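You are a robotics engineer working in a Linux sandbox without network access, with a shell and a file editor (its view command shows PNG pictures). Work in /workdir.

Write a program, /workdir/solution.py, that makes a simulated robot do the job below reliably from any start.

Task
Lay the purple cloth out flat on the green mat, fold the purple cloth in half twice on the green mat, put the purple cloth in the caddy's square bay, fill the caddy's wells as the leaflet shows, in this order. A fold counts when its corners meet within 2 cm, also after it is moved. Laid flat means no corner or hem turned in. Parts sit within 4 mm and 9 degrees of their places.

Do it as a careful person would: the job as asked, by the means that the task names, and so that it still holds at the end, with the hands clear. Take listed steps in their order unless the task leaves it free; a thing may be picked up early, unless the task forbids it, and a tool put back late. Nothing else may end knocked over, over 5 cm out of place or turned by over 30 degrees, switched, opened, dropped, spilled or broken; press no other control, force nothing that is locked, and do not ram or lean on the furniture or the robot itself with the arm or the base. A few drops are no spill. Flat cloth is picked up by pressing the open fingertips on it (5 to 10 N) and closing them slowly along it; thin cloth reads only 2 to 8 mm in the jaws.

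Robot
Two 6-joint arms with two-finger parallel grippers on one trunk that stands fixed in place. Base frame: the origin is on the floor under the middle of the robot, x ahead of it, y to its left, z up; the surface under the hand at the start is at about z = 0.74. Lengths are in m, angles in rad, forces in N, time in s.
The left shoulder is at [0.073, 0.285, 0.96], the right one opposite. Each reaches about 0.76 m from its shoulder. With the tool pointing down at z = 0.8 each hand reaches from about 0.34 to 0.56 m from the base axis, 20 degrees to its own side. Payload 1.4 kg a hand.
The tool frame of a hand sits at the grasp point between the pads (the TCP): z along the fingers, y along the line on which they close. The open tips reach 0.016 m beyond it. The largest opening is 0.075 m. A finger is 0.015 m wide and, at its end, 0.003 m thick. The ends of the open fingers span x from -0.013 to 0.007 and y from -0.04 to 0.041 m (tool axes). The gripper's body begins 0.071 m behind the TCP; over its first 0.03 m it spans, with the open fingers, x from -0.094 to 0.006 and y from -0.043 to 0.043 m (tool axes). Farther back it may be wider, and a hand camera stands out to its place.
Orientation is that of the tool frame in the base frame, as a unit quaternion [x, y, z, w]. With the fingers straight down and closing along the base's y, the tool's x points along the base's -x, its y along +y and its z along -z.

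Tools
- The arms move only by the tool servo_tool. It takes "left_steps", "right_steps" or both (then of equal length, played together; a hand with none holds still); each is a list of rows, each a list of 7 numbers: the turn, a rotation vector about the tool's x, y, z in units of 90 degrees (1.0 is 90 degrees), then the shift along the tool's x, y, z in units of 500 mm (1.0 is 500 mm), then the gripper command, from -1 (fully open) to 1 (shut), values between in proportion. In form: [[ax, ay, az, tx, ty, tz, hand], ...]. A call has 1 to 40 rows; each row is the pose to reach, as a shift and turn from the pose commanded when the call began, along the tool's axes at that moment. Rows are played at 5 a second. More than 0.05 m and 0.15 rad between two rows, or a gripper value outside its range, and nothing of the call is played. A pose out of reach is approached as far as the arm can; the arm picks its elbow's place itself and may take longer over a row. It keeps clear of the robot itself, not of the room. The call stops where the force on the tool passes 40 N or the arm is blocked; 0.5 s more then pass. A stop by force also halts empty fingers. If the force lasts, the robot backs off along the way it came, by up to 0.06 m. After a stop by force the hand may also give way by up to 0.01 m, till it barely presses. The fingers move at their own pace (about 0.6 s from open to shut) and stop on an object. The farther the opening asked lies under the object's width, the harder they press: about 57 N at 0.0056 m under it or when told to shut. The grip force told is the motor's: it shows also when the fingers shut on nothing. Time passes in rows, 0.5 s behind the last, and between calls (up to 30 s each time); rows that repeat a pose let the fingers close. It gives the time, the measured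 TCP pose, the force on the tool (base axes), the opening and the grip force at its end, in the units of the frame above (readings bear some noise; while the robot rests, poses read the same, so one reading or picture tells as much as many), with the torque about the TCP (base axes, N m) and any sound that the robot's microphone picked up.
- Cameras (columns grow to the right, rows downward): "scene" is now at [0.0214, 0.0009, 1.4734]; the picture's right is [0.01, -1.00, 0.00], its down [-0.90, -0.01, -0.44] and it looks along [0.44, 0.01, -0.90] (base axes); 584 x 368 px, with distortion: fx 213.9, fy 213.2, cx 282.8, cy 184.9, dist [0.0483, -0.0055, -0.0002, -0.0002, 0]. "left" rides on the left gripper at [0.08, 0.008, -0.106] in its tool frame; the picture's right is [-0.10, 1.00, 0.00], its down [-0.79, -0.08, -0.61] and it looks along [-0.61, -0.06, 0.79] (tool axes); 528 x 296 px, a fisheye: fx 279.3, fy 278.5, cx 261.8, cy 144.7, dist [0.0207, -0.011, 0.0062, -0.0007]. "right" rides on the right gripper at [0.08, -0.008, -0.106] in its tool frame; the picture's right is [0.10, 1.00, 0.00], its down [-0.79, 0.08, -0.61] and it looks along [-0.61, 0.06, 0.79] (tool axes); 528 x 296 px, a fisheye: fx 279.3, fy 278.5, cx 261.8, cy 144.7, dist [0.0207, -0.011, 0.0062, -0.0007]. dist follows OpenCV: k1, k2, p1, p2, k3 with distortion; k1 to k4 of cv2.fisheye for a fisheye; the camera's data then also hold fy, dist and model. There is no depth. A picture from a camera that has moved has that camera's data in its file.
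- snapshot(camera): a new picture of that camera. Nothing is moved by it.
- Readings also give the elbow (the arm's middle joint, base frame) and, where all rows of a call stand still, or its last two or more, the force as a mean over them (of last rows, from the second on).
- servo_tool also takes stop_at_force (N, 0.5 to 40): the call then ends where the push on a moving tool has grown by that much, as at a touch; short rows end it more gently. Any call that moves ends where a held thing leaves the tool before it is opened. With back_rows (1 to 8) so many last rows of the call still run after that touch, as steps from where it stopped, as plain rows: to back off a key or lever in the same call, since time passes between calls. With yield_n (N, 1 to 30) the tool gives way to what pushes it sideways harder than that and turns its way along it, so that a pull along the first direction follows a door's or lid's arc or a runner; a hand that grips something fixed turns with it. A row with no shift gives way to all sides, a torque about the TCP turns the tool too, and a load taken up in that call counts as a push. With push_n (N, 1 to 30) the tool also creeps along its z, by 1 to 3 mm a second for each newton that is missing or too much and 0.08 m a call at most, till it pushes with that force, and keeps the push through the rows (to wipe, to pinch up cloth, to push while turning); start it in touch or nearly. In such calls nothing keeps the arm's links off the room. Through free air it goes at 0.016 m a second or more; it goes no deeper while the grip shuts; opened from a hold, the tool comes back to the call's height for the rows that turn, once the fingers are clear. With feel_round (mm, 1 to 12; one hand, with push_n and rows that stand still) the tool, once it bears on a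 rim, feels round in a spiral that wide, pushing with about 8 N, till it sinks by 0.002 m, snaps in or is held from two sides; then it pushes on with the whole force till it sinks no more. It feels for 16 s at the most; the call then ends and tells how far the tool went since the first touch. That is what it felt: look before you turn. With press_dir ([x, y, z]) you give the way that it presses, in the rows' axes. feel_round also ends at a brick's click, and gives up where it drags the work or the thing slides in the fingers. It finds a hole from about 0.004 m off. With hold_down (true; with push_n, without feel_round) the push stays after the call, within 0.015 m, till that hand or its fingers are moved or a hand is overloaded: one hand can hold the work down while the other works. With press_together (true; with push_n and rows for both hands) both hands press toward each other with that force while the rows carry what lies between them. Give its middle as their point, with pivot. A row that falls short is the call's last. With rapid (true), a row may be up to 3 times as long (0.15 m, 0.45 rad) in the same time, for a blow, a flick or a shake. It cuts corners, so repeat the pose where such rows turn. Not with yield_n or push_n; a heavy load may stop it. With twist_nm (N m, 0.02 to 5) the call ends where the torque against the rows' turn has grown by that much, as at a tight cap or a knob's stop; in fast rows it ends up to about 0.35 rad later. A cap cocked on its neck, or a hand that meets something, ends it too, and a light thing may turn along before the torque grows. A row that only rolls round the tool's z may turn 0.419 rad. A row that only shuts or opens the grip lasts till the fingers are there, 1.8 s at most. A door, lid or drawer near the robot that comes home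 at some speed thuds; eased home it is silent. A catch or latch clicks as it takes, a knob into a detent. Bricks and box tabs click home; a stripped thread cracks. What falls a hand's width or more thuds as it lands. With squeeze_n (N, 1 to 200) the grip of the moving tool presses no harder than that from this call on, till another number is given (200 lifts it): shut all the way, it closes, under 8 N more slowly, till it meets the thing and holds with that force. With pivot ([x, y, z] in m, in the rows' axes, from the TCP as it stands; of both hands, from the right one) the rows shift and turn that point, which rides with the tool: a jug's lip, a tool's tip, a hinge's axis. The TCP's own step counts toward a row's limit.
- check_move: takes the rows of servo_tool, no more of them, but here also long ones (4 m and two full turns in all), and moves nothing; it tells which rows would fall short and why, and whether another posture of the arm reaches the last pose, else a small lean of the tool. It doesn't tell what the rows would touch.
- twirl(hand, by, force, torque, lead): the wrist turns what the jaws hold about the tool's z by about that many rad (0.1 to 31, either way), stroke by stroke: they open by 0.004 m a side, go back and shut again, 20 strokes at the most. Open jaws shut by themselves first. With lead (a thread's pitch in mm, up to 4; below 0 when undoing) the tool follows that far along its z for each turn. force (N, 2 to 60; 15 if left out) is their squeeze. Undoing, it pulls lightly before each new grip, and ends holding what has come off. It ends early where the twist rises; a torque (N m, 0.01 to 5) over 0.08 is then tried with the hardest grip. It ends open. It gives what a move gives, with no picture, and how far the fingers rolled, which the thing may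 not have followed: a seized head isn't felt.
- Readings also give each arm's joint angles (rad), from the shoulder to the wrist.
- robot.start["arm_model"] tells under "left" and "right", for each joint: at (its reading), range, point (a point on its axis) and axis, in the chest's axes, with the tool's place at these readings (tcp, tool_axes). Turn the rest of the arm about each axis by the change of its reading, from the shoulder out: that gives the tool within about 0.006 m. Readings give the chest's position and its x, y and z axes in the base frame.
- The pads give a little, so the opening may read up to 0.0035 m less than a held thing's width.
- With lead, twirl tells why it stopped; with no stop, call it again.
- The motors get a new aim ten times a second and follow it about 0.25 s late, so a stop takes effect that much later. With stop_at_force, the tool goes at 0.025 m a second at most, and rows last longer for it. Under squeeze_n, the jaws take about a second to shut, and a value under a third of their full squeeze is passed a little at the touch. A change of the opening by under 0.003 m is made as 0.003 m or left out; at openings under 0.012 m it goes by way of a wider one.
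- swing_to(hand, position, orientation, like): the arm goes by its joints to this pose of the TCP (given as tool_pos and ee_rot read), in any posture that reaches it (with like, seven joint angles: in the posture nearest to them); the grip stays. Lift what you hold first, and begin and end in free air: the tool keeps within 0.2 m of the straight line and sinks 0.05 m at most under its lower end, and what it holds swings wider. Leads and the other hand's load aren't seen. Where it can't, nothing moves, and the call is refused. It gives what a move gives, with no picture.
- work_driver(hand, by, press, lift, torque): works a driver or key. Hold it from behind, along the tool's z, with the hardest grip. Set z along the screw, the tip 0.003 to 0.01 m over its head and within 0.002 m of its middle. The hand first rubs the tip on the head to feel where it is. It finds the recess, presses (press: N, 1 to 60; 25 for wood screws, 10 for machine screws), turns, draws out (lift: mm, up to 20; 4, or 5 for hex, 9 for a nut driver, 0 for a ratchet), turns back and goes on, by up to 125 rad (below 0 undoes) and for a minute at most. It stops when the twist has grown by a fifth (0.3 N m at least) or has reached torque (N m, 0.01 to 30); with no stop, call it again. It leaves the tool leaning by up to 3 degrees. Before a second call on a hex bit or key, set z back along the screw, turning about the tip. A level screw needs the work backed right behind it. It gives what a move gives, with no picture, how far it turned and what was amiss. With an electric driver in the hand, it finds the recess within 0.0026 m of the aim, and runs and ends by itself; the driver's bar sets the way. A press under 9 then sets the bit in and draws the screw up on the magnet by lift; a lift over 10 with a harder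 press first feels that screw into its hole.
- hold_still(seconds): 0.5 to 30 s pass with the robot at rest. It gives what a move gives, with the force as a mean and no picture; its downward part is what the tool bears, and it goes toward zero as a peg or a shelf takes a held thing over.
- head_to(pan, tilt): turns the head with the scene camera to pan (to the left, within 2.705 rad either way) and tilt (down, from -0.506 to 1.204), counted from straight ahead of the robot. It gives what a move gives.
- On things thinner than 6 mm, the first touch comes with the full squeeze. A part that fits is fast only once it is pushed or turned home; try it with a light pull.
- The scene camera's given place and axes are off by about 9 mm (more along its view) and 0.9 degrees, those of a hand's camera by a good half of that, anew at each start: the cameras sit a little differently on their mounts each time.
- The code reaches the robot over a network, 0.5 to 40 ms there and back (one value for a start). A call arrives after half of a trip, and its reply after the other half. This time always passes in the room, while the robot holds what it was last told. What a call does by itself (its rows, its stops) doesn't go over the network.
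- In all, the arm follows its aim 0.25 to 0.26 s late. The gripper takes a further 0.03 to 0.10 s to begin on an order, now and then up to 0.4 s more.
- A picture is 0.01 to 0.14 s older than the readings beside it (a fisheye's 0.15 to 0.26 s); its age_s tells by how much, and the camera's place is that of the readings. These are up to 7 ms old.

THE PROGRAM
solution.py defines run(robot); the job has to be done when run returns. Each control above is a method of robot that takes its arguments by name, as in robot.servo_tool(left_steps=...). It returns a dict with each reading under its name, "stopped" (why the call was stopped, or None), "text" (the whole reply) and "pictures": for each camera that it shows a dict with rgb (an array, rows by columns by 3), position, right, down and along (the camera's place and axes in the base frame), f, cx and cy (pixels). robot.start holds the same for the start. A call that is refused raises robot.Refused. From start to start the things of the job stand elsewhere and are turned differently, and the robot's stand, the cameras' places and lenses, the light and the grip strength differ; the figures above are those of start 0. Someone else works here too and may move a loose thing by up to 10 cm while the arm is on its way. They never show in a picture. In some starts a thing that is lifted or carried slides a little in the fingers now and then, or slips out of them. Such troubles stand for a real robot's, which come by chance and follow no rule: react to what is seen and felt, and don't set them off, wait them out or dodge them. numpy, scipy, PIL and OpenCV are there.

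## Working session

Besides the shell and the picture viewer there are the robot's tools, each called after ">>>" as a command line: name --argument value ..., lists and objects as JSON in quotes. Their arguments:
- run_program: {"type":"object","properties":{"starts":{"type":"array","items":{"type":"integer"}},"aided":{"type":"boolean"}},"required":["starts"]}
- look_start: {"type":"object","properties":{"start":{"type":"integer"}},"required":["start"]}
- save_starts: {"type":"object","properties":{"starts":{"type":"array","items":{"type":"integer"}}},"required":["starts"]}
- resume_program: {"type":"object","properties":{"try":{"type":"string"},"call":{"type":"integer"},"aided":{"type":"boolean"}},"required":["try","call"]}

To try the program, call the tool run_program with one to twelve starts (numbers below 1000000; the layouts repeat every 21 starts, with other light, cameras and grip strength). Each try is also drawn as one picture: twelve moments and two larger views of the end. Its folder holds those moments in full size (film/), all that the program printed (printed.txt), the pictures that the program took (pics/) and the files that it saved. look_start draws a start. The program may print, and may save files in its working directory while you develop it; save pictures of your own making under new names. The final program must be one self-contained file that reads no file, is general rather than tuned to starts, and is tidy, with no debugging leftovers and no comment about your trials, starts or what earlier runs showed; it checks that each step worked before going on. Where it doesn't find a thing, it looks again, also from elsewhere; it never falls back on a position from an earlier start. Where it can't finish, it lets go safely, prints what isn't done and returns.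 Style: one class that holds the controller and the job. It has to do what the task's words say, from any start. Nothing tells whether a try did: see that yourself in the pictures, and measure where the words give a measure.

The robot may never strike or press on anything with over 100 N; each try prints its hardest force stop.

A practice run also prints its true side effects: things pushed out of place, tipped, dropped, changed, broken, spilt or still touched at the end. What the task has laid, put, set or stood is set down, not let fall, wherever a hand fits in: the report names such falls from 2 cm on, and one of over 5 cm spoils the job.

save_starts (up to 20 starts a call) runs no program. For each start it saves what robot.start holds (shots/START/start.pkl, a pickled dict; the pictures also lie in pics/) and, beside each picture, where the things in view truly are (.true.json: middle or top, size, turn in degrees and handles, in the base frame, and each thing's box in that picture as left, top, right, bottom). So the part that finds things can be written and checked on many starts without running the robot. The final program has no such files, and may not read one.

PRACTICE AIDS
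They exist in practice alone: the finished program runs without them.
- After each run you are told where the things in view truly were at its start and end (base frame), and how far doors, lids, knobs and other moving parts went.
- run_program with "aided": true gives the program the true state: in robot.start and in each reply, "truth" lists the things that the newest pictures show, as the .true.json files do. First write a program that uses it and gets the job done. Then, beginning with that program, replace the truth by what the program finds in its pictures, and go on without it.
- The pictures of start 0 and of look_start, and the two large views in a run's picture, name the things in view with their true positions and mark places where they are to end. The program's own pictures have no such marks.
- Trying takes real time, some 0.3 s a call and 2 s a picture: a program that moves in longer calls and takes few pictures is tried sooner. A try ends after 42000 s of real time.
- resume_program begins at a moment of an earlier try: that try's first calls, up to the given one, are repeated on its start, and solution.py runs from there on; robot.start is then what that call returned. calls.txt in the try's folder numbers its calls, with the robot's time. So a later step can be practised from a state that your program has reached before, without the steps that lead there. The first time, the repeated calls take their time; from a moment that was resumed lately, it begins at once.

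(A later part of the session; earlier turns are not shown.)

```bash
cd /workdir; wc -l src/*.py dev/cl.py dev/e25.py; cat mk.sh; cat src/p0_head.py src/p1_geo.py
```

```text
   84 src/p0_head.py
  227 src/p1_geo.py
  352 src/p2_vis.py
  346 src/p3_ctl.py
   57 src/p3z_world.py
  350 src/p4_cloth.py
   30 dev/cl.py
   28 dev/e25.py
 1474 total
#!/bin/bash
# usage: mk.sh [experiment file]
cd /workdir
if [ -n "$1" ]; then cat src/p*.py dev/devtools.py "$@" > solution.py; else cat src/p*.py src/tail.py > solution.py; fi
python3 -m py_compile solution.py
python3 dev/lint.py
"""Lay the purple cloth flat, fold it twice, stow it in the caddy and fill the caddy's wells.

The green mat anchors the frame in which everything is measured. Each hand picture is
registered on the edges of the mat and the caddy, and these registrations keep a model of
each arm's errors up to date, so that all goals can be given as true poses.
"""
from collections import namedtuple
from contextlib import suppress
from functools import lru_cache
from itertools import combinations, product
from types import SimpleNamespace

import cv2
import numpy as np
from scipy.optimize import least_squares
from scipy.spatial.distance import cdist
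from scipy.spatial.transform import Rotation

# ---- The robot -------------------------------------------------------------------------
SIDE = {"left": 1, "right": -1}
JOINT_RANGE = np.array([[-2.583, 3.019], [-1.536, 2.059], [0.035, 3.054],
                        [-1.536, 1.536], [0.035, 3.107], [-2.059, 2.059]])
JOINT_LAG = np.array([0.005, 0.016, 0.012, 0.007, 0.007, 0.006])
MOST_ROLL = 1.92
UPPER_ARM, FOREARM, WRIST_DROP = 0.264, np.array([0.245, 0.0, 0.06]), 0.074
WRIST_TO_TCP = np.array([0.0439, 0.0, 0.1663])
DOWN = np.diag([-1.0, 1.0, -1.0])
UP = np.array([0.0, 0.0, 1.0])
FULL_OPENING = 0.075
TIP = np.array([0.0, 0.0, 0.016])
# Outline of the finger on the +y side as the hand camera sees it; y counts from its pad.
FINGER = np.array([[0.0082, 0.0221, -0.0532], [0.0072, 0.0071, -0.0141], [0.0054, 0.0033, 0.016],
                   [0.0046, 0.0007, 0.016], [-0.0052, 0.0006, 0.016], [-0.0166, 0.0003, 0.0004],
                   [-0.0393, 0.0008, -0.0276]])
# Balls round the wrist, the gripper, its camera and its fingers: place in the tool frame and radius.
HAND_BALLS = np.array([[-0.045, 0, -0.167, 0.055], [-0.042, 0, -0.068, 0.08], [0.082, 0, -0.118, 0.04], [-0.017, 0, -0.003, 0.052]])
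SHOULDER_PLATE = ([-1, -0.42, 0.8], [0.146, 0.42, 0.845])
# Spread of an arm's errors: joint zeros, sag of joints 2 to 5, base place and tilt, tool place and tilt.
ARM_SPREAD = np.array([0.02, 0.03, 0.03, 0.04, 0.04, 0.04, 0.003, 0.003, 0.015, 0.015,
                       0.02, 0.02, 0.01, 0.012, 0.015, 0.02, 0.002, 0.002, 0.003, 0.007, 0.007, 0.007])

# ---- The things of the job -------------------------------------------------------------
TABLE_Z, MAT_Z, MAT_HALF = 0.74, 0.741, 0.22
# The caddy's own frame: x away from the robot, y from the wells towards the square bay.
CADDY_HALF = np.array([0.0965, 0.1575])
BAY_MIDDLE, BAY_HALF, BAY_Z, WALL_Z = np.array([0.0, 0.061]), 0.0925, 0.745, 0.77
BLOCK_Z, WELL_Z = 0.766, 0.746
WELLS = np.array([[-0.060, -0.0665, 0.026], [0.002, -0.0665, 0.023], [0.060, -0.0665, 0.020],
                  [-0.068, -0.1265, 0.012], [-0.027, -0.1265, 0.014], [0.018, -0.1265, 0.016],
                  [0.066, -0.1265, 0.018]])
# The hands keep out of the room behind the caddy, where the leaflet leans.
LEAFLET_ROOM = ([0.135, -0.3, 0], [1, 0.3, 1.02])
# The parts in the leaflet's order. `neck` is the cap's share of the width; `looks` gives, for shares
# of the height, the logarithms of red and blue over green and the brightness beside the table's.
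Part = namedtuple("Part", "name well radius height neck looks")
PARTS = (
    Part("chrome paste tin", 1, 0.022, 0.040, 1, ((0.4, 0.7, 0, 0.22), (0.7, 0.8, 0, 0.22), (1, 0.75, 0.03, 0.5))),
    Part("wax tin", 0, 0.025, 0.040, 1, ((0.4, 0.17, -0.4, 0.28), (0.7, 0.17, -0.45, 0.28), (1, 0.17, -0.35, 0.62))),
    Part("alloy polish bottle", 2, 0.019, 0.085, 0.58, ((0.15, 0, -0.02, 0.6), (0.35, 0, -0.02, 0.65),
                                                        (0.54, 0, -0.02, 0.36), (0.76, 0, 0, 1.0), (1, 0, 0, 1.3))),
    Part("spoke brush", 4, 0.013, 0.075, 1, ((0.2, 0.22, -0.36, 0.33), (0.45, 0.22, -0.36, 0.36),
                                             (0.88, 0.04, -0.03, 0.2), (1, 0.06, -0.04, 0.34))),
    Part("touch-up paint bottle", 3, 0.011, 0.060, 0.58, ((0.2, 0, -0.03, 0.22), (0.56, 0, 0, 0.5),
                                                          (0.8, 0, 0, 0.24), (1, 0, 0, 0.33))),
    Part("saddle soap bottle", 6, 0.017, 0.080, 0.58, ((0.14, -0.25, -0.2, 0.3), (0.6, -0.4, -0.28, 0.3),
                                                       (0.76, -0.45, -0.3, 0.36), (1, -0.4, -0.26, 0.52))),
    Part("visor spray bottle", 5, 0.015, 0.090, 0.58, ((0.14, -0.18, 0.3, 0.3), (0.6, -0.26, 0.42, 0.38),
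                                                       (0.76, -0.35, 0.5, 0.4), (1, -0.3, 0.46, 0.54))))
CLOTH_SIDE, CLOTH_Z, STACK_Z, RAISED_Z = 0.30, 0.745, 0.755, 0.763
HIGH = 0.805
# The least x at which an upright hand can pinch a hem beside the robot's shoulder plate.
NEAREST_CORNER = 0.228
# In a bite at the cloth's edge, the outer fingertip comes down this far beside it.
OUTSIDE = 0.011
# The soft arm is led this far into the cloth, so that the outer fingertip slides and the inner one stays.
LEAD = 0.012
CORNER_BITE = {"left": 0.022, "right": 0.028}
# A corner of the cloth's outline as seen from `eye`; `share` tells how much of a disc round it is cloth.
Corner = namedtuple("Corner", "point outward share eye")


class Trouble(Exception):
    """A step did not work out."""


# ---- Geometry --------------------------------------------------------------------------
def turn(vector):
    return Rotation.from_rotvec(vector).as_matrix()


def turn_of(matrix):
    return Rotation.from_matrix(matrix).as_rotvec()


def about_x(angle):
    c, s = np.cos(angle), np.sin(angle)
    return np.array([[1, 0, 0], [0, c, -s], [0, s, c]])


def about_y(angle):
    c, s = np.cos(angle), np.sin(angle)
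    return np.array([[c, 0, s], [0, 1, 0], [-s, 0, c]])


def about_z(angle):
    c, s = np.cos(angle), np.sin(angle)
    return np.array([[c, -s, 0], [s, c, 0], [0, 0, 1]])


def unit(vector):
    return vector / (np.linalg.norm(vector, axis=-1, keepdims=True) + 1e-12)


def wrap(angle, period=2 * np.pi):
    return (angle + period / 2) % period - period / 2


def heading(vector):
    return np.arctan2(vector[1], vector[0])


def towards(angle):
    return np.array([np.cos(angle), np.sin(angle), 0.0])


def at_height(point, z):
    return np.array([point[0], point[1], z])


def place(points, frame):
    """Points given in a frame (x, y, yaw) on the table, in the base frame."""
    return np.asarray(points, float) @ about_z(frame[2]).T + [frame[0], frame[1], 0]


def local(points, frame):
    return (np.asarray(points, float) - [frame[0], frame[1], 0]) @ about_z(frame[2])


def hem_frame(corners):
    """The frame at the middle of a hem, with y from its right to its left corner."""
    return np.r_[(corners["left"] + corners["right"])[:2] / 2, heading(corners["left"] - corners["right"]) - np.pi / 2]


def hem_spot(hand, offset, facing):
    """The spot that lies at `offset` from a hem's corner, as seen from the hem's middle (x into the cloth)."""
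    x, y, _ = offset @ about_z(facing)
    return np.array([x, y + SIDE[hand] * CLOTH_SIDE / 2, 0])


def tool_axes(facing, lean=0.0, roll=0.0):
    """Fingers down, rolled about the vertical, then leaning their tips towards `facing`."""
    return about_z(facing) @ about_y(-lean) @ about_z(roll) @ DOWN


def jaw_axes(closing, tilt=0.0, lean=0.0, flipped=False):
    """Fingers down and closing along the heading `closing`, their tips tilted that way and leaning across it."""
    return about_z(closing - np.pi / 2) @ about_x(tilt) @ about_y(-lean) @ about_z(np.pi * flipped) @ DOWN


def between(start, end, share):
    return (start[0] + share * (end[0] - start[0]),
            start[1] @ turn(share * turn_of(start[1].T @ end[1])))


def stride(start, end, length, angle):
    """How many steps of this length and this angle lie between two poses."""
    return max(np.linalg.norm(end[0] - start[0]) / length, np.linalg.norm(turn_of(start[1].T @ end[1])) / angle)


def gap_to_robot(pose):
    """How far the hand, with its TCP at this pose, stays from the robot's shoulder plate."""
    return (gap_to_box(pose[0] + HAND_BALLS[:, :3] @ pose[1].T, *SHOULDER_PLATE) - HAND_BALLS[:, 3]).min()


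def arm_base(hand):
    return np.array([0.06, 0.3 * SIDE[hand], 0.96])


def bearing(hand, point):
    return heading(np.asarray(point)[:2] - arm_base(hand)[:2])


def distance(hand, point):
    return np.linalg.norm(np.asarray(point)[:2] - arm_base(hand)[:2])


def better_flipped(hand, *stations):
    """Whether the hand rolls less over these (point, closing heading) pairs when it is turned half round."""
    rolls = np.unwrap([closing - np.pi / 2 - bearing(hand, point) for point, closing in stations])
    return abs(wrap((rolls.min() + rolls.max()) / 2)) > np.pi / 2


def forward(hand, q):
    """The TCP's place and axes, and a point and the direction of each joint's axis."""
    side, base = SIDE[hand], arm_base(hand)
    axes = about_z(-side * q[0])
    point = base + axes @ [0.02, 0, 0]
    joints = [(base, -side * UP), (point, axes[:, 1])]
    axes = axes @ about_y(q[1])
    point = point + axes @ [0, 0, UPPER_ARM]
    joints.append((point, axes[:, 1]))
    axes = axes @ about_y(q[2] - np.pi / 2)
    point = point + axes @ FOREARM
    joints.append((point, axes[:, 1]))
    axes = axes @ about_y(q[3] - np.pi / 2)
    point = point - WRIST_DROP * axes[:, 2]
    joints.append((point, side * axes[:, 0]))
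    axes = axes @ about_x(side * (q[4] - np.pi / 2))
    joints.append((point, side * axes[:, 2]))
    axes = axes @ about_z(side * q[5]) @ DOWN
    return point + axes @ WRIST_TO_TCP, axes, joints


def inverse(hand, pose):
    """Joint angles for a pose, and how far (rad) they stay inside the arm's reach."""
    side, forearm = SIDE[hand], np.linalg.norm(FOREARM)
    wrist = pose[0] - pose[1] @ WRIST_TO_TCP - arm_base(hand)
    swing = heading(wrist)
    m = about_z(-swing) @ pose[1] @ DOWN
    pitch, yaw, roll = np.arctan2(m[0, 2], m[2, 2]), np.arcsin(-m[1, 2]), np.arctan2(m[1, 0], m[1, 1])
    out = np.hypot(wrist[0], wrist[1]) - 0.02 + WRIST_DROP * np.sin(pitch)
    up = wrist[2] + WRIST_DROP * np.cos(pitch)
    span = np.hypot(out, up)
    bend = np.arccos(np.clip((span ** 2 - UPPER_ARM ** 2 - forearm ** 2) / (2 * UPPER_ARM * forearm), -1, 1))
    shoulder = np.arctan2(out, up) - np.arctan2(forearm * np.sin(bend), UPPER_ARM + forearm * np.cos(bend))
    elbow = bend + np.arctan2(FOREARM[2], FOREARM[0])
    q = np.array([-side * swing, shoulder, elbow, pitch + np.pi - shoulder - elbow,
                  side * yaw + np.pi / 2, side * roll])
    return q, min((q - JOINT_RANGE[:, 0]).min(), (JOINT_RANGE[:, 1] - q).min(),
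                  10 * (UPPER_ARM + forearm - span), 10 * gap_to_robot(pose))


def true_pose(hand, q, errors, slopes=False):
    """Where the tool truly is at these readings; with `slopes` also the derivative by `errors`."""
    point, axes, joints = forward(hand, q)
    masses = [(1.2, (joints[1][0] + joints[2][0]) / 2), (1.0, (joints[2][0] + joints[3][0]) / 2),
              (0.4, joints[4][0]), (0.9, point + axes @ [-0.04, 0, -0.11])]
    load = np.zeros(6)
    for j in range(1, 5):
        lever = sum(mass * (middle - joints[j][0]) for mass, middle in masses[j - 1:])
        load[j] = 9.8 * (lever[0] * joints[j][1][1] - lever[1] * joints[j][1][0])
    point, axes, joints = forward(hand, q + errors[:6] + load * np.r_[0, errors[6:10], 0])
    tilt, base = turn(errors[13:16]), arm_base(hand)
    pose = (base + errors[10:13] + tilt @ (point + axes @ errors[16:19] - base),
            tilt @ axes @ turn(errors[19:22]))
    if not slopes:
        return pose
    by_joint = np.array([np.r_[np.cross(axis, point - origin), axis] for origin, axis in joints]).T
    by_tilt = np.array([np.r_[np.cross(axis, point - base), axis] for axis in np.eye(3)]).T
    return pose, np.c_[by_joint, (by_joint * load)[:, 1:5], np.eye(6)[:, :3], by_tilt,
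                       np.kron(np.eye(2), axes)]


def camera_on_tool(hand, shift):
    side = SIDE[hand]
    axes = Rotation.from_matrix(np.array([[-0.097 * side, 0.9953, 0.0], [-0.7877, -0.0768 * side, -0.6113],
                                          [-0.6084, -0.0593 * side, 0.7914]]).T).as_matrix()
    return np.array([0.0794, 0.0083 * side, -0.1055]) + shift[:3], turn(shift[3:]) @ axes


def compose(outer, inner):
    return outer[0] + outer[1] @ inner[0], outer[1] @ inner[1]


def nudged(pose, change):
    return pose[0] + change[:3], turn(change[3:6]) @ pose[1]


def outline(corners, step, closed=True, trim=0.0):
    """Points along a polygon's sides, and the sides' directions there."""
    corners = np.asarray(corners, float)
    points, directions = [], []
    for a, b in zip(corners, np.roll(corners, -1, 0) if closed else corners[1:]):
        length = np.linalg.norm(b - a) - 2 * trim
        count = max(1, int(length / step))
        points.append(a + (trim + (np.arange(count)[:, None] + 0.5) / count * length) * unit(b - a))
        directions.append(np.tile(unit(b - a), (count, 1)))
    return np.concatenate(points), np.concatenate(directions)



@lru_cache(maxsize=64)
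def hand_points(opening):
    """Points on the fingers, and on the rest of the hand with its camera, counted from the fingertips."""
    finger = outline(np.r_[FINGER, [[-0.06, 0.015, -0.06]]], 0.005)[0] + [0, opening / 2, 0]
    body = [outline([[x, -0.048, z], [x, 0.048, z], [back, 0.048, z], [back, -0.048, z]], 0.012)[0]
            for x, back, z in ((0.008, -0.094, -0.069), (-0.025, -0.06, -0.069), (0.01, -0.094, -0.1),
                               (0.01, -0.09, -0.135), (0, -0.085, -0.17), (0, -0.085, -0.21))]
    eye, lens = camera_on_tool("right", np.zeros(6))
    body += [outline([[-0.024, -0.022, z], [0.024, -0.022, z], [0.024, 0.022, z], [-0.024, 0.022, z]], 0.01)[0] @ lens.T + eye
             for z in (0.0, -0.015, -0.03)]
    return np.r_[finger, finger * [1, -1, 1]] - TIP, np.concatenate(body) - TIP


def gap_to_box(points, low, high):
    beyond = np.maximum(low - points, points - high)
    return np.linalg.norm(np.maximum(beyond, 0), axis=-1) + np.minimum(beyond.max(-1), 0)


def gap_to_part(points, part, foot):
    offset = points - foot
    spots = np.stack([np.hypot(offset[..., 0], offset[..., 1]), offset[..., 2]], -1)
    return np.minimum(gap_to_box(spots, [-1, -1], [part.radius, 0.78 * part.height]),
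                      gap_to_box(spots, [-1, -1], [part.radius * part.neck, part.height]))


def arm_points(hand, q):
    """Points along the middle of an arm, from the shoulder to the fingertips and the camera."""
    point, axes, joints = forward(hand, q)
    chain = [joint[0] for joint in joints[1:5]] + [point + axes @ spot for spot in ([-0.044, 0, -0.085], [0.08, 0, -0.11], TIP)]
    return outline(chain, 0.015, closed=False)[0]
```

```bash
cd /workdir; cat src/p2_vis.py
```

```text
# ---- Pictures --------------------------------------------------------------------------
def half_level(core, strength):
    """Grows the sure part of a coloured patch out to where the colour has fallen by half."""
    core = cv2.morphologyEx(core.astype(np.float32), cv2.MORPH_OPEN, np.ones((3, 3), np.uint8))
    weight = cv2.GaussianBlur(core, (0, 0), 2.5)
    level = cv2.GaussianBlur(core * strength, (0, 0), 2.5) / (weight + 1e-6)
    return ((weight > 0.03) & (strength > 0.55 * level) | (weight > 0.8)).astype(np.float32)


def make_view(picture):
    """A picture with its lens, its pose and colour measures that do not depend on the light."""
    image = cv2.GaussianBlur(picture["rgb"].astype(np.float32), (0, 0), 0.8)
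    logs, value = np.log(image + 6), image.mean(2)
    red, blue = logs[..., 0] - logs[..., 1], logs[..., 2] - logs[..., 1]
    grey = (np.abs(red) < 0.25) & (np.abs(blue) < 0.3)
    white = grey & (value >= np.percentile(value[grey], 92)) if grey.any() else ~grey
    red, blue = red - np.median(red[white]), blue - np.median(blue[white])
    colour = image / np.median(image[white], 0)
    axes = Rotation.from_matrix(np.c_[picture["right"], picture["down"], picture["along"]]).as_matrix()
    return SimpleNamespace(
        rgb=picture["rgb"], pose=(np.array(picture["position"], float), axes),
        focal=np.array([picture["f"], picture["fy"]]), centre=np.array([picture["cx"], picture["cy"]]),
        lens=np.array(picture["dist"]), fisheye=picture["model"] == "fisheye",
        red=red, blue=blue, value=value / np.median(value[white]), colour=colour,
        green=((red < -0.25) & (blue < -0.02) & (blue > red)).astype(np.float32),
        purple=half_level((red > 0.1) & (blue > 0.28) & (blue > red), colour @ np.float32([-0.5, -0.5, 1])),
        hidden=np.zeros(value.shape, np.float32))


def project(view, points, pose=None):
    eye, axes = pose or view.pose
    seen, k = (np.asarray(points, float) - eye) @ axes, view.lens
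    if view.fisheye:
        radius = np.hypot(seen[..., 0], seen[..., 1]) + 1e-12
        angle = np.arctan2(radius, seen[..., 2])
        a2 = np.minimum(angle ** 2, 2.2)
        flat = seen[..., :2] * (angle * (1 + a2 * (k[0] + a2 * (k[1] + a2 * (k[2] + a2 * k[3])))) / radius)[..., None]
    else:
        x, y = np.moveaxis(seen[..., :2] / np.maximum(seen[..., 2:], 1e-3), -1, 0)
        r2 = np.minimum(x * x + y * y, 5)
        gain = 1 + r2 * (k[0] + r2 * (k[1] + r2 * k[4]))
        flat = np.stack([x * gain + 2 * k[2] * x * y + k[3] * (r2 + 2 * x * x),
                         y * gain + k[2] * (r2 + 2 * y * y) + 2 * k[3] * x * y], -1)
    return flat * view.focal + view.centre


def rays(view, pixels):
    flat = (np.asarray(pixels, float).reshape(-1, 2) - view.centre) / view.focal
    if view.fisheye:
        flat = cv2.fisheye.undistortPoints(flat[:, None], np.eye(3), view.lens)[:, 0]
    else:
        flat = cv2.undistortPoints(flat[:, None], np.eye(3), view.lens)[:, 0]
    return unit(np.c_[flat, np.ones(len(flat))]) @ view.pose[1].T


def on_plane(view, pixels, z):
    ray = rays(view, pixels)
    return view.pose[0] + ray * ((z - view.pose[0][2]) / np.minimum(ray[:, 2], -1e-3))[:, None]


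def sample(image, pixels, outside=0):
    shape = pixels.shape[:-1]
    count = pixels.size // 2
    rows = np.resize(np.clip(pixels, -1e4, 1e4).astype(np.float32), (count // 512 + 1, 512, 2))
    values = cv2.remap(image, rows, None, cv2.INTER_LINEAR, borderMode=cv2.BORDER_CONSTANT, borderValue=outside)
    return values.reshape((-1,) + image.shape[2:])[:count].reshape(shape + image.shape[2:])


def grid(frame, xs, ys, z):
    x, y = np.meshgrid(xs, ys, indexing="ij")
    return place(np.stack([x, y, np.full_like(x, z)], -1), frame)


def image_normals(view, points, directions, pose=None):
    """Pixels and outward normals of an outline that runs anticlockwise in the picture."""
    pixels = project(view, points, pose)
    along = unit(project(view, points + 1e-4 * directions, pose) - pixels)
    return pixels, np.c_[-along[:, 1], along[:, 0]]


def find_edges(view, pixels, normals, reach, kind):
    """Looks along each normal for an edge of this kind: where it is, and whether one is there."""
    steps = np.arange(-reach - 4, reach + 4.01, 0.5)
    line = pixels[:, None] + steps[None, :, None] * normals[:, None]
    value = sample(view.value, line)
    deep, inner, outer, beyond = slice(0, -16), slice(4, -12), slice(12, -4), slice(16, None)
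    rise = value[:, 10:-6] - value[:, 6:-10]
    hidden = sample(view.hidden, line, 1) > 0
    ok = ~(hidden[:, inner] | hidden[:, outer] | hidden[:, 8:-8])
    cloth_or_mat = sample(view.green + view.purple, line) > 0.5
    if kind == "mat":
        ok &= (sample(view.green, line[:, deep]) > 0.5) & (value[:, beyond] > 1.35 * value[:, deep])
        ok &= (np.abs(sample(view.red, line[:, beyond])) < 0.15) & ~cloth_or_mat[:, beyond]
    elif kind == "rim":
        ok &= (value[:, inner] < 0.55) & (value[:, beyond] > np.maximum(1.5 * value[:, inner], 0.35))
        ok &= (np.abs(sample(view.blue, line[:, beyond])) < 0.15) & ~cloth_or_mat[:, deep]
    elif kind == "well":
        ok &= (value[:, outer] < 0.55) & (value[:, outer] > 1.25 * value[:, inner])
        ok &= np.abs(sample(view.red, line[:, inner])) < 0.3
    elif kind == "brink":
        rise = -rise
        ok &= (value[:, inner] < 0.6) & (value[:, inner] > 1.3 * value[:, outer])
        ok &= np.abs(sample(view.red, line[:, inner])) < 0.3
    elif kind == "finger":
        ok = (value[:, inner] < 0.35) & (value[:, beyond] > 1.5 * value[:, inner]) & ~cloth_or_mat[:, deep]
    elif kind == "part":
        colour = np.sqrt(sample(view.colour, line))
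        rise = np.linalg.norm(colour[:, 10:-6] - colour[:, 6:-10], axis=2)
    score = np.where(ok, rise, 0) * (1 - 0.3 * np.abs(steps[8:-8]) / reach)
    rows, best = np.arange(len(pixels)), np.clip(score.argmax(1), 1, score.shape[1] - 2)
    before, peak, after = rise[rows, best - 1], rise[rows, best], rise[rows, best + 1]
    found = (score[rows, best] > (0.015 if kind in ("well", "brink", "part") else 0.035)) & (peak >= np.maximum(before, after))
    offset = steps[8:-8][best] + found * 0.25 * (before - after) / np.minimum(before - 2 * peak + after, -1e-6)
    return pixels + offset[:, None] * normals, found


def match_edges(view, edges, reach, pose=None):
    """Model points of which the edge was found, with the pixel found and its normal."""
    matches = [(np.zeros((0, 3)), np.zeros((0, 2)), np.zeros((0, 2)))]
    for kind, points, directions in edges:
        if len(points):
            pixels, normals = image_normals(view, points, directions, pose)
            pixels, found = find_edges(view, pixels, normals, reach, kind)
            matches.append((points[found], pixels[found], normals[found]))
    return [np.concatenate(column) for column in zip(*matches)]


def mat_edges(frame):
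    corners = np.array([[1, -1, 0], [1, 1, 0], [-1, 1, 0], [-1, -1, 0]]) * MAT_HALF + MAT_Z * UP
    return [("mat", *outline(place(corners, frame), 0.012, trim=0.008))]


def caddy_edges(frame, eye, wells=range(len(WELLS))):
    """The caddy's top edges and the rims of its wells, where they show a contrast from `eye`."""
    eye, (x, y) = local(eye, frame), CADDY_HALF
    block = outline([[-x, -0.04, BLOCK_Z], [-x, -y, BLOCK_Z], [x, -y, BLOCK_Z], [x, -0.04, BLOCK_Z]], 0.01, False, 0.005)
    walls = outline([[x, -0.03, WALL_Z], [x, y, WALL_Z], [-x, y, WALL_Z], [-x, -0.03, WALL_Z]], 0.011, False, 0.005)
    edges = []
    for (points, directions), solid in ((block, True), (walls, False)):
        facing = ((eye - points) * np.cross(directions, UP)).sum(1) / (eye[2] - points[:, 2])
        edges.append(("rim", points[facing < -0.02], directions[facing < -0.02]))
        if solid:
            edges.append(("brink", points[facing > 0.15], directions[facing > 0.15]))
    angles = np.linspace(0, 2 * np.pi, 24, endpoint=False)
    spokes = np.c_[np.cos(angles), np.sin(angles), 0 * angles]
    for well in WELLS[list(wells)]:
        points = at_height(well, BLOCK_Z) + well[2] * spokes
        floor = points + (points - eye) * (BLOCK_Z - WELL_Z) / (eye[2] - BLOCK_Z)
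        dark = np.linalg.norm(floor[:, :2] - well[:2], axis=1) > well[2] + 0.003
        edges.append(("well", points[dark], np.cross(UP, spokes[dark])))
    return [(kind, place(points, frame), directions @ about_z(frame[2]).T) for kind, points, directions in edges]


def finger_edges(opening):
    edges = []
    for side in (1, -1):
        corners = (FINGER + [0, opening / 2, 0]) * [1, side, 1]
        corners = corners if opening > 0.02 else corners[:4]
        edges.append(("finger", *outline(corners[::side], 0.0025, closed=False)))
    return edges


def hand_mask(view, mount, opening):
    """The pixels that the hand's own fingers and body cover."""
    mask = np.zeros(view.value.shape, np.uint8)
    finger = np.r_[[[0.008, 0.026, -0.075], [0.008, 0.025, -0.06]], FINGER, [[-0.06, 0, -0.055], [-0.06, 0.02, -0.075]]]
    shapes = [(finger + [0, opening / 2, 0]) * [1, side, 1] for side in (1, -1)]
    shapes.append([[0.008, 0.06, -0.061], [0.008, -0.06, -0.061], [0.02, -0.06, -0.11], [0.02, 0.06, -0.11]])
    for shape in shapes:
        cv2.fillPoly(mask, [project(view, outline(shape, 0.004)[0], mount).round().astype(np.int32)], 1)
    return cv2.dilate(mask, np.ones((7, 7), np.uint8)).astype(np.float32)


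def fit_edges(view, pose_for, edges_for, spread, reaches, blur=0.4):
    """Finds the small change whose camera pose lays the model's edges on those of the picture.

    Gives the change, its information matrix and the number of edge points that agree.
    """
    change = np.zeros(len(spread))
    for reach in reaches:
        pose = pose_for(change)
        points, pixels, normals = match_edges(view, edges_for(pose[0], reach), reach, pose)

        def misfit(trial):
            across = ((project(view, points, pose_for(trial)) - pixels) * normals).sum(1)
            across = across / max(reach / 6, blur)
            return np.r_[np.sign(across) * np.sqrt(np.log1p(across ** 2)), trial / spread]

        fit = least_squares(misfit, change, x_scale=spread, max_nfev=30)
        change = fit.x
    slopes = fit.jac[:len(points)]
    return change, slopes.T @ slopes, int((np.abs(fit.fun[:len(points)]) < 1.4).sum())



def cloth_shape(view, frame, xs, ys, z):
    """The cloth's outline, area and corners within a patch of the table, or None."""
    points, step = grid(frame, xs, ys, z), xs[1] - xs[0]
    pixels = project(view, points)
    hidden = sample(view.hidden, pixels, 1) > 0
    hidden[[0, -1]] = hidden[:, [0, -1]] = True
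    mask = ((sample(view.purple, pixels) > 0.5) & ~hidden).astype(np.uint8)
    contours = cv2.findContours(mask, cv2.RETR_EXTERNAL, cv2.CHAIN_APPROX_NONE)[0]
    contour = max(contours, key=cv2.contourArea, default=None)
    if contour is None or cv2.contourArea(contour) * step ** 2 < 0.0004:
        return None
    mask = cv2.drawContours(np.zeros(mask.shape, np.float32), [contour], -1, 1, -1)
    columns, rows = contour[:, 0].T
    disc = cv2.getStructuringElement(cv2.MORPH_ELLIPSE, (2 * round(0.016 / step) + 1,) * 2).astype(np.float32)
    share = cv2.filter2D(mask, -1, disc / disc.sum())[rows, columns]
    inside = cv2.filter2D(mask[..., None] * points, -1, disc / disc.sum())[rows, columns] / share[:, None]
    free = cv2.distanceTransform((~hidden).astype(np.uint8), cv2.DIST_L2, 3)[rows, columns] * step > 0.008
    edge, corners = points[rows, columns], []
    for i in np.argsort(share):
        near = np.linalg.norm(edge - edge[i], axis=1) < 0.022
        if share[i] > 0.49:
            break
        if free[i] and share[i] <= share[near].min():
            corners.append(Corner(edge[i], unit(at_height(edge[i] - inside[i], 0)), share[i], view.pose[0]))
        free &= ~near
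    return SimpleNamespace(edge=edge, corners=corners, area=mask.sum() * step ** 2,
                           middle=points[mask > 0].mean(0), view=view)


def hem_shadow(view, a, b):
    """How clearly a step in brightness, as at a hem that lies on top, runs over the cloth from a to b."""
    share, across = np.linspace(0.1, 0.9, 30)[:, None], unit(np.cross(UP, b - a))
    offsets = np.arange(-0.012, 0.013, 0.004)
    lines = np.array([a + share * (b - a) + (first + share * (last - first) + 4 * bow * share * (1 - share)) * across
                      for first in offsets for last in offsets for bow in offsets])
    pixels = [project(view, lines + offset * across) for offset in (-0.009, -0.003, 0.003, 0.009)]
    steps = np.diff([np.log(sample(view.value, spot) + 0.02) for spot in pixels], axis=0)
    step = np.clip((steps[1] - (steps[0] + steps[2]) / 2) / 0.12, -1, 1)
    inside = cv2.erode(view.purple, np.ones((3, 3), np.uint8))
    return np.abs((step * sample(inside, pixels[0]) * sample(inside, pixels[3])).mean(1)).max()


def cloth_near(view, point, half=0.08):
    steps = np.arange(-half, half, 0.001)
    shape = cloth_shape(view, (point[0], point[1], 0), steps, steps, point[2])
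    if shape is None:
        raise Trouble("the cloth is not where it was expected")
    return shape


def corner_near(view, point, outward, within=0.035):
    """The cloth's corner that points `outward` close to `point`."""
    costs = [(np.linalg.norm(corner.point - point) + 0.3 * corner.share, corner)
             for corner in cloth_near(view, point).corners
             if corner.outward @ outward > 0.6 and np.linalg.norm(corner.point - point) < within]
    if not costs:
        raise Trouble("a corner of the cloth is not where it was expected")
    return min(costs, key=lambda entry: entry[0])[1]


def corner_at(corner, z):
    """The corner moved along its line of sight to another height."""
    ray = corner.point - corner.eye
    return corner._replace(point=corner.eye + ray * (z - corner.eye[2]) / ray[2])


def cloth_box(shape, yaw):
    """The smallest box round the cloth: its frame, its sides, and the cloth's own corners in it.

    The corners come in the order near right, near left, far left, far right.
    """
    turned = np.radians(cv2.minAreaRect(shape.edge[:, :2].astype(np.float32))[2])
    yaw += wrap(turned - yaw, np.pi / 2)
    edge = local(shape.edge, (0, 0, yaw))
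    frame = np.r_[place((edge.min(0) + edge.max(0)) / 2, (0, 0, yaw))[:2], yaw]
    corners = shape.edge[(edge[:, :2] @ [[-1, -1, 1, 1], [-1, 1, 1, -1]]).argmax(0)]
    return frame, np.ptp(edge[:, :2], axis=0), corners


def caddy_guess(view, mat):
    """The frame at which a slate-blue patch of the caddy's size stands out best from the table."""
    step, best = 0.004, (0.45, None)
    slate = ((view.value < 0.6) & (view.blue - view.red > 0.04) & (view.blue < 0.3) & (view.red > -0.25)).astype(np.float32)
    slate -= view.value > 0.65
    inner = tuple(int(size) | 1 for size in 2 * CADDY_HALF[::-1] / step)
    outer = inner[0] + 10, inner[1] + 10
    for yaw in mat[2] + np.arange(-0.6, 0.61, 0.03):
        points = grid((*place([0, -0.45, 0], mat)[:2], yaw), np.arange(-0.32, 0.32, step), np.arange(-0.45, 0.45, step), BLOCK_Z)
        patch = sample(slate, project(view, points))
        inside, whole = (cv2.boxFilter(patch, -1, size, normalize=False, borderType=cv2.BORDER_CONSTANT) for size in (inner, outer))
        score = inside / np.prod(inner) - (whole - inside) / (np.prod(outer) - np.prod(inner))
        if score.max() > best[0]:
            best = score.max(), np.r_[points.reshape(-1, 3)[score.argmax(), :2], yaw]
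    return best[1]


def part_radius(part, share):
    return part.radius * np.interp(share, [0.72, 0.82], [1, part.neck])


def part_misfit(view, part, feet):
    """For each of these places of its foot, how badly the part's colours and outline fit the picture (0 to 1)."""
    front = unit((view.pose[0] - feet) * [1, 1, 0])
    image = np.dstack([view.red, view.blue, np.log(view.value + 0.02), 1 - view.hidden])

    def seen(spots):
        share, radius, angle = np.array(spots, float).T[..., None, None]
        points = feet + radius * (np.cos(angle) * front + np.sin(angle) * np.cross(UP, front)) + share * part.height * UP
        return sample(image, project(view, points))

    colours = seen([(share, part_radius(part, share) * (0.55 if share == 1 else 1), angle * (2.6 if share == 1 else 1))
                    for share, *_ in part.looks for angle in (-0.9, -0.3, 0.3, 0.9)])
    expected = np.repeat(part.looks, 4, 0)[:, None, 1:]
    tolerance = 0.05 + 0.33 * np.hypot(expected[..., 0], expected[..., 1])
    shade = colours[..., 2] - np.log(expected[..., 2])
    shade -= np.clip(np.median(shade, 0), -0.7, 0.1)
    extreme = (expected[..., 2] == expected[..., 2].max()) * 1.0 - (expected[..., 2] == expected[..., 2].min())
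    misfit = (((colours[..., :2] - expected[..., :2]) ** 2).sum(2) / tolerance ** 2
              + (shade / np.where(shade * extreme > 0, 0.6, 0.2)) ** 2)
    inside = np.where(colours[..., 3] < 0.5, 0.45, misfit / (misfit + 3)).mean(0)
    rim = [(share, side * np.pi / 2) for share in (0.1, 0.3, 0.55, 0.7) for side in (1, -1)]
    rim += [(0, angle) for angle in (-0.8, 0, 0.8)] + [(1, angle) for angle in (-2.4, -1.6, 1.6, 2.4, np.pi)]
    inner, outer = (seen([(share, part_radius(part, share) + step, angle) for share, angle in rim]) for step in (-0.0035, 0.003))
    contrast = ((inner - outer)[..., :3] ** 2).sum(2) / 0.12 ** 2
    return 0.6 * inside + 0.4 * np.where(inner[..., 3] * outer[..., 3] < 0.5, 0.4, 1 / (1 + contrast)).mean(0)


def part_edges(part, eye):
    """The outline of a part that stands at the origin, as seen from `eye`."""
    front, edges = heading(eye), []
    for share, reach in ((0, 1.4), (1, np.pi)):
        radius = part_radius(part, share)
        spokes = np.array([towards(front + angle) for angle in np.linspace(-reach, reach, int(reach * radius / 0.0013))])
        edges.append(("part", share * part.height * UP + radius * spokes, np.cross(UP, spokes)))
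    shares = np.arange(0.002, part.height, 0.002) / part.height
    shares = shares[(part.neck == 1) | (shares < 0.71) | (shares > 0.88)]
    for side in (1, -1):
        spoke = towards(front + side * np.arccos(min(part.radius / np.hypot(*eye[:2]), 1)))
        points = np.outer(part_radius(part, shares), spoke) + np.outer(shares * part.height, UP)
        edges.append(("part", points, np.tile(UP, (len(points), 1))))
    return edges


def fit_part(view, part, pose, spread, reach=0.005):
    """Moves the part's pose (foot and axes) onto its outline. Also gives the share of the outline that fits."""
    def camera_for(change):
        foot, axes = compose(pose, nudged((np.zeros(3), np.eye(3)), change))
        return axes.T @ (view.pose[0] - foot), axes.T @ view.pose[1]

    pixels = reach * view.focal[0] / np.linalg.norm(view.pose[0] - pose[0])
    change, _, count = fit_edges(view, camera_for, lambda eye, reach: part_edges(part, eye), np.array(spread),
                                 np.geomspace(max(pixels, 3), 3, 3).round(), 0.8)
    camera = camera_for(change)
    points = np.concatenate([edge[1] for edge in part_edges(part, camera[0])])
    visible = (sample(view.hidden, project(view, points, camera), 1) == 0).sum()
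    return compose(pose, nudged((np.zeros(3), np.eye(3)), change)), count / max(visible, 20)
```

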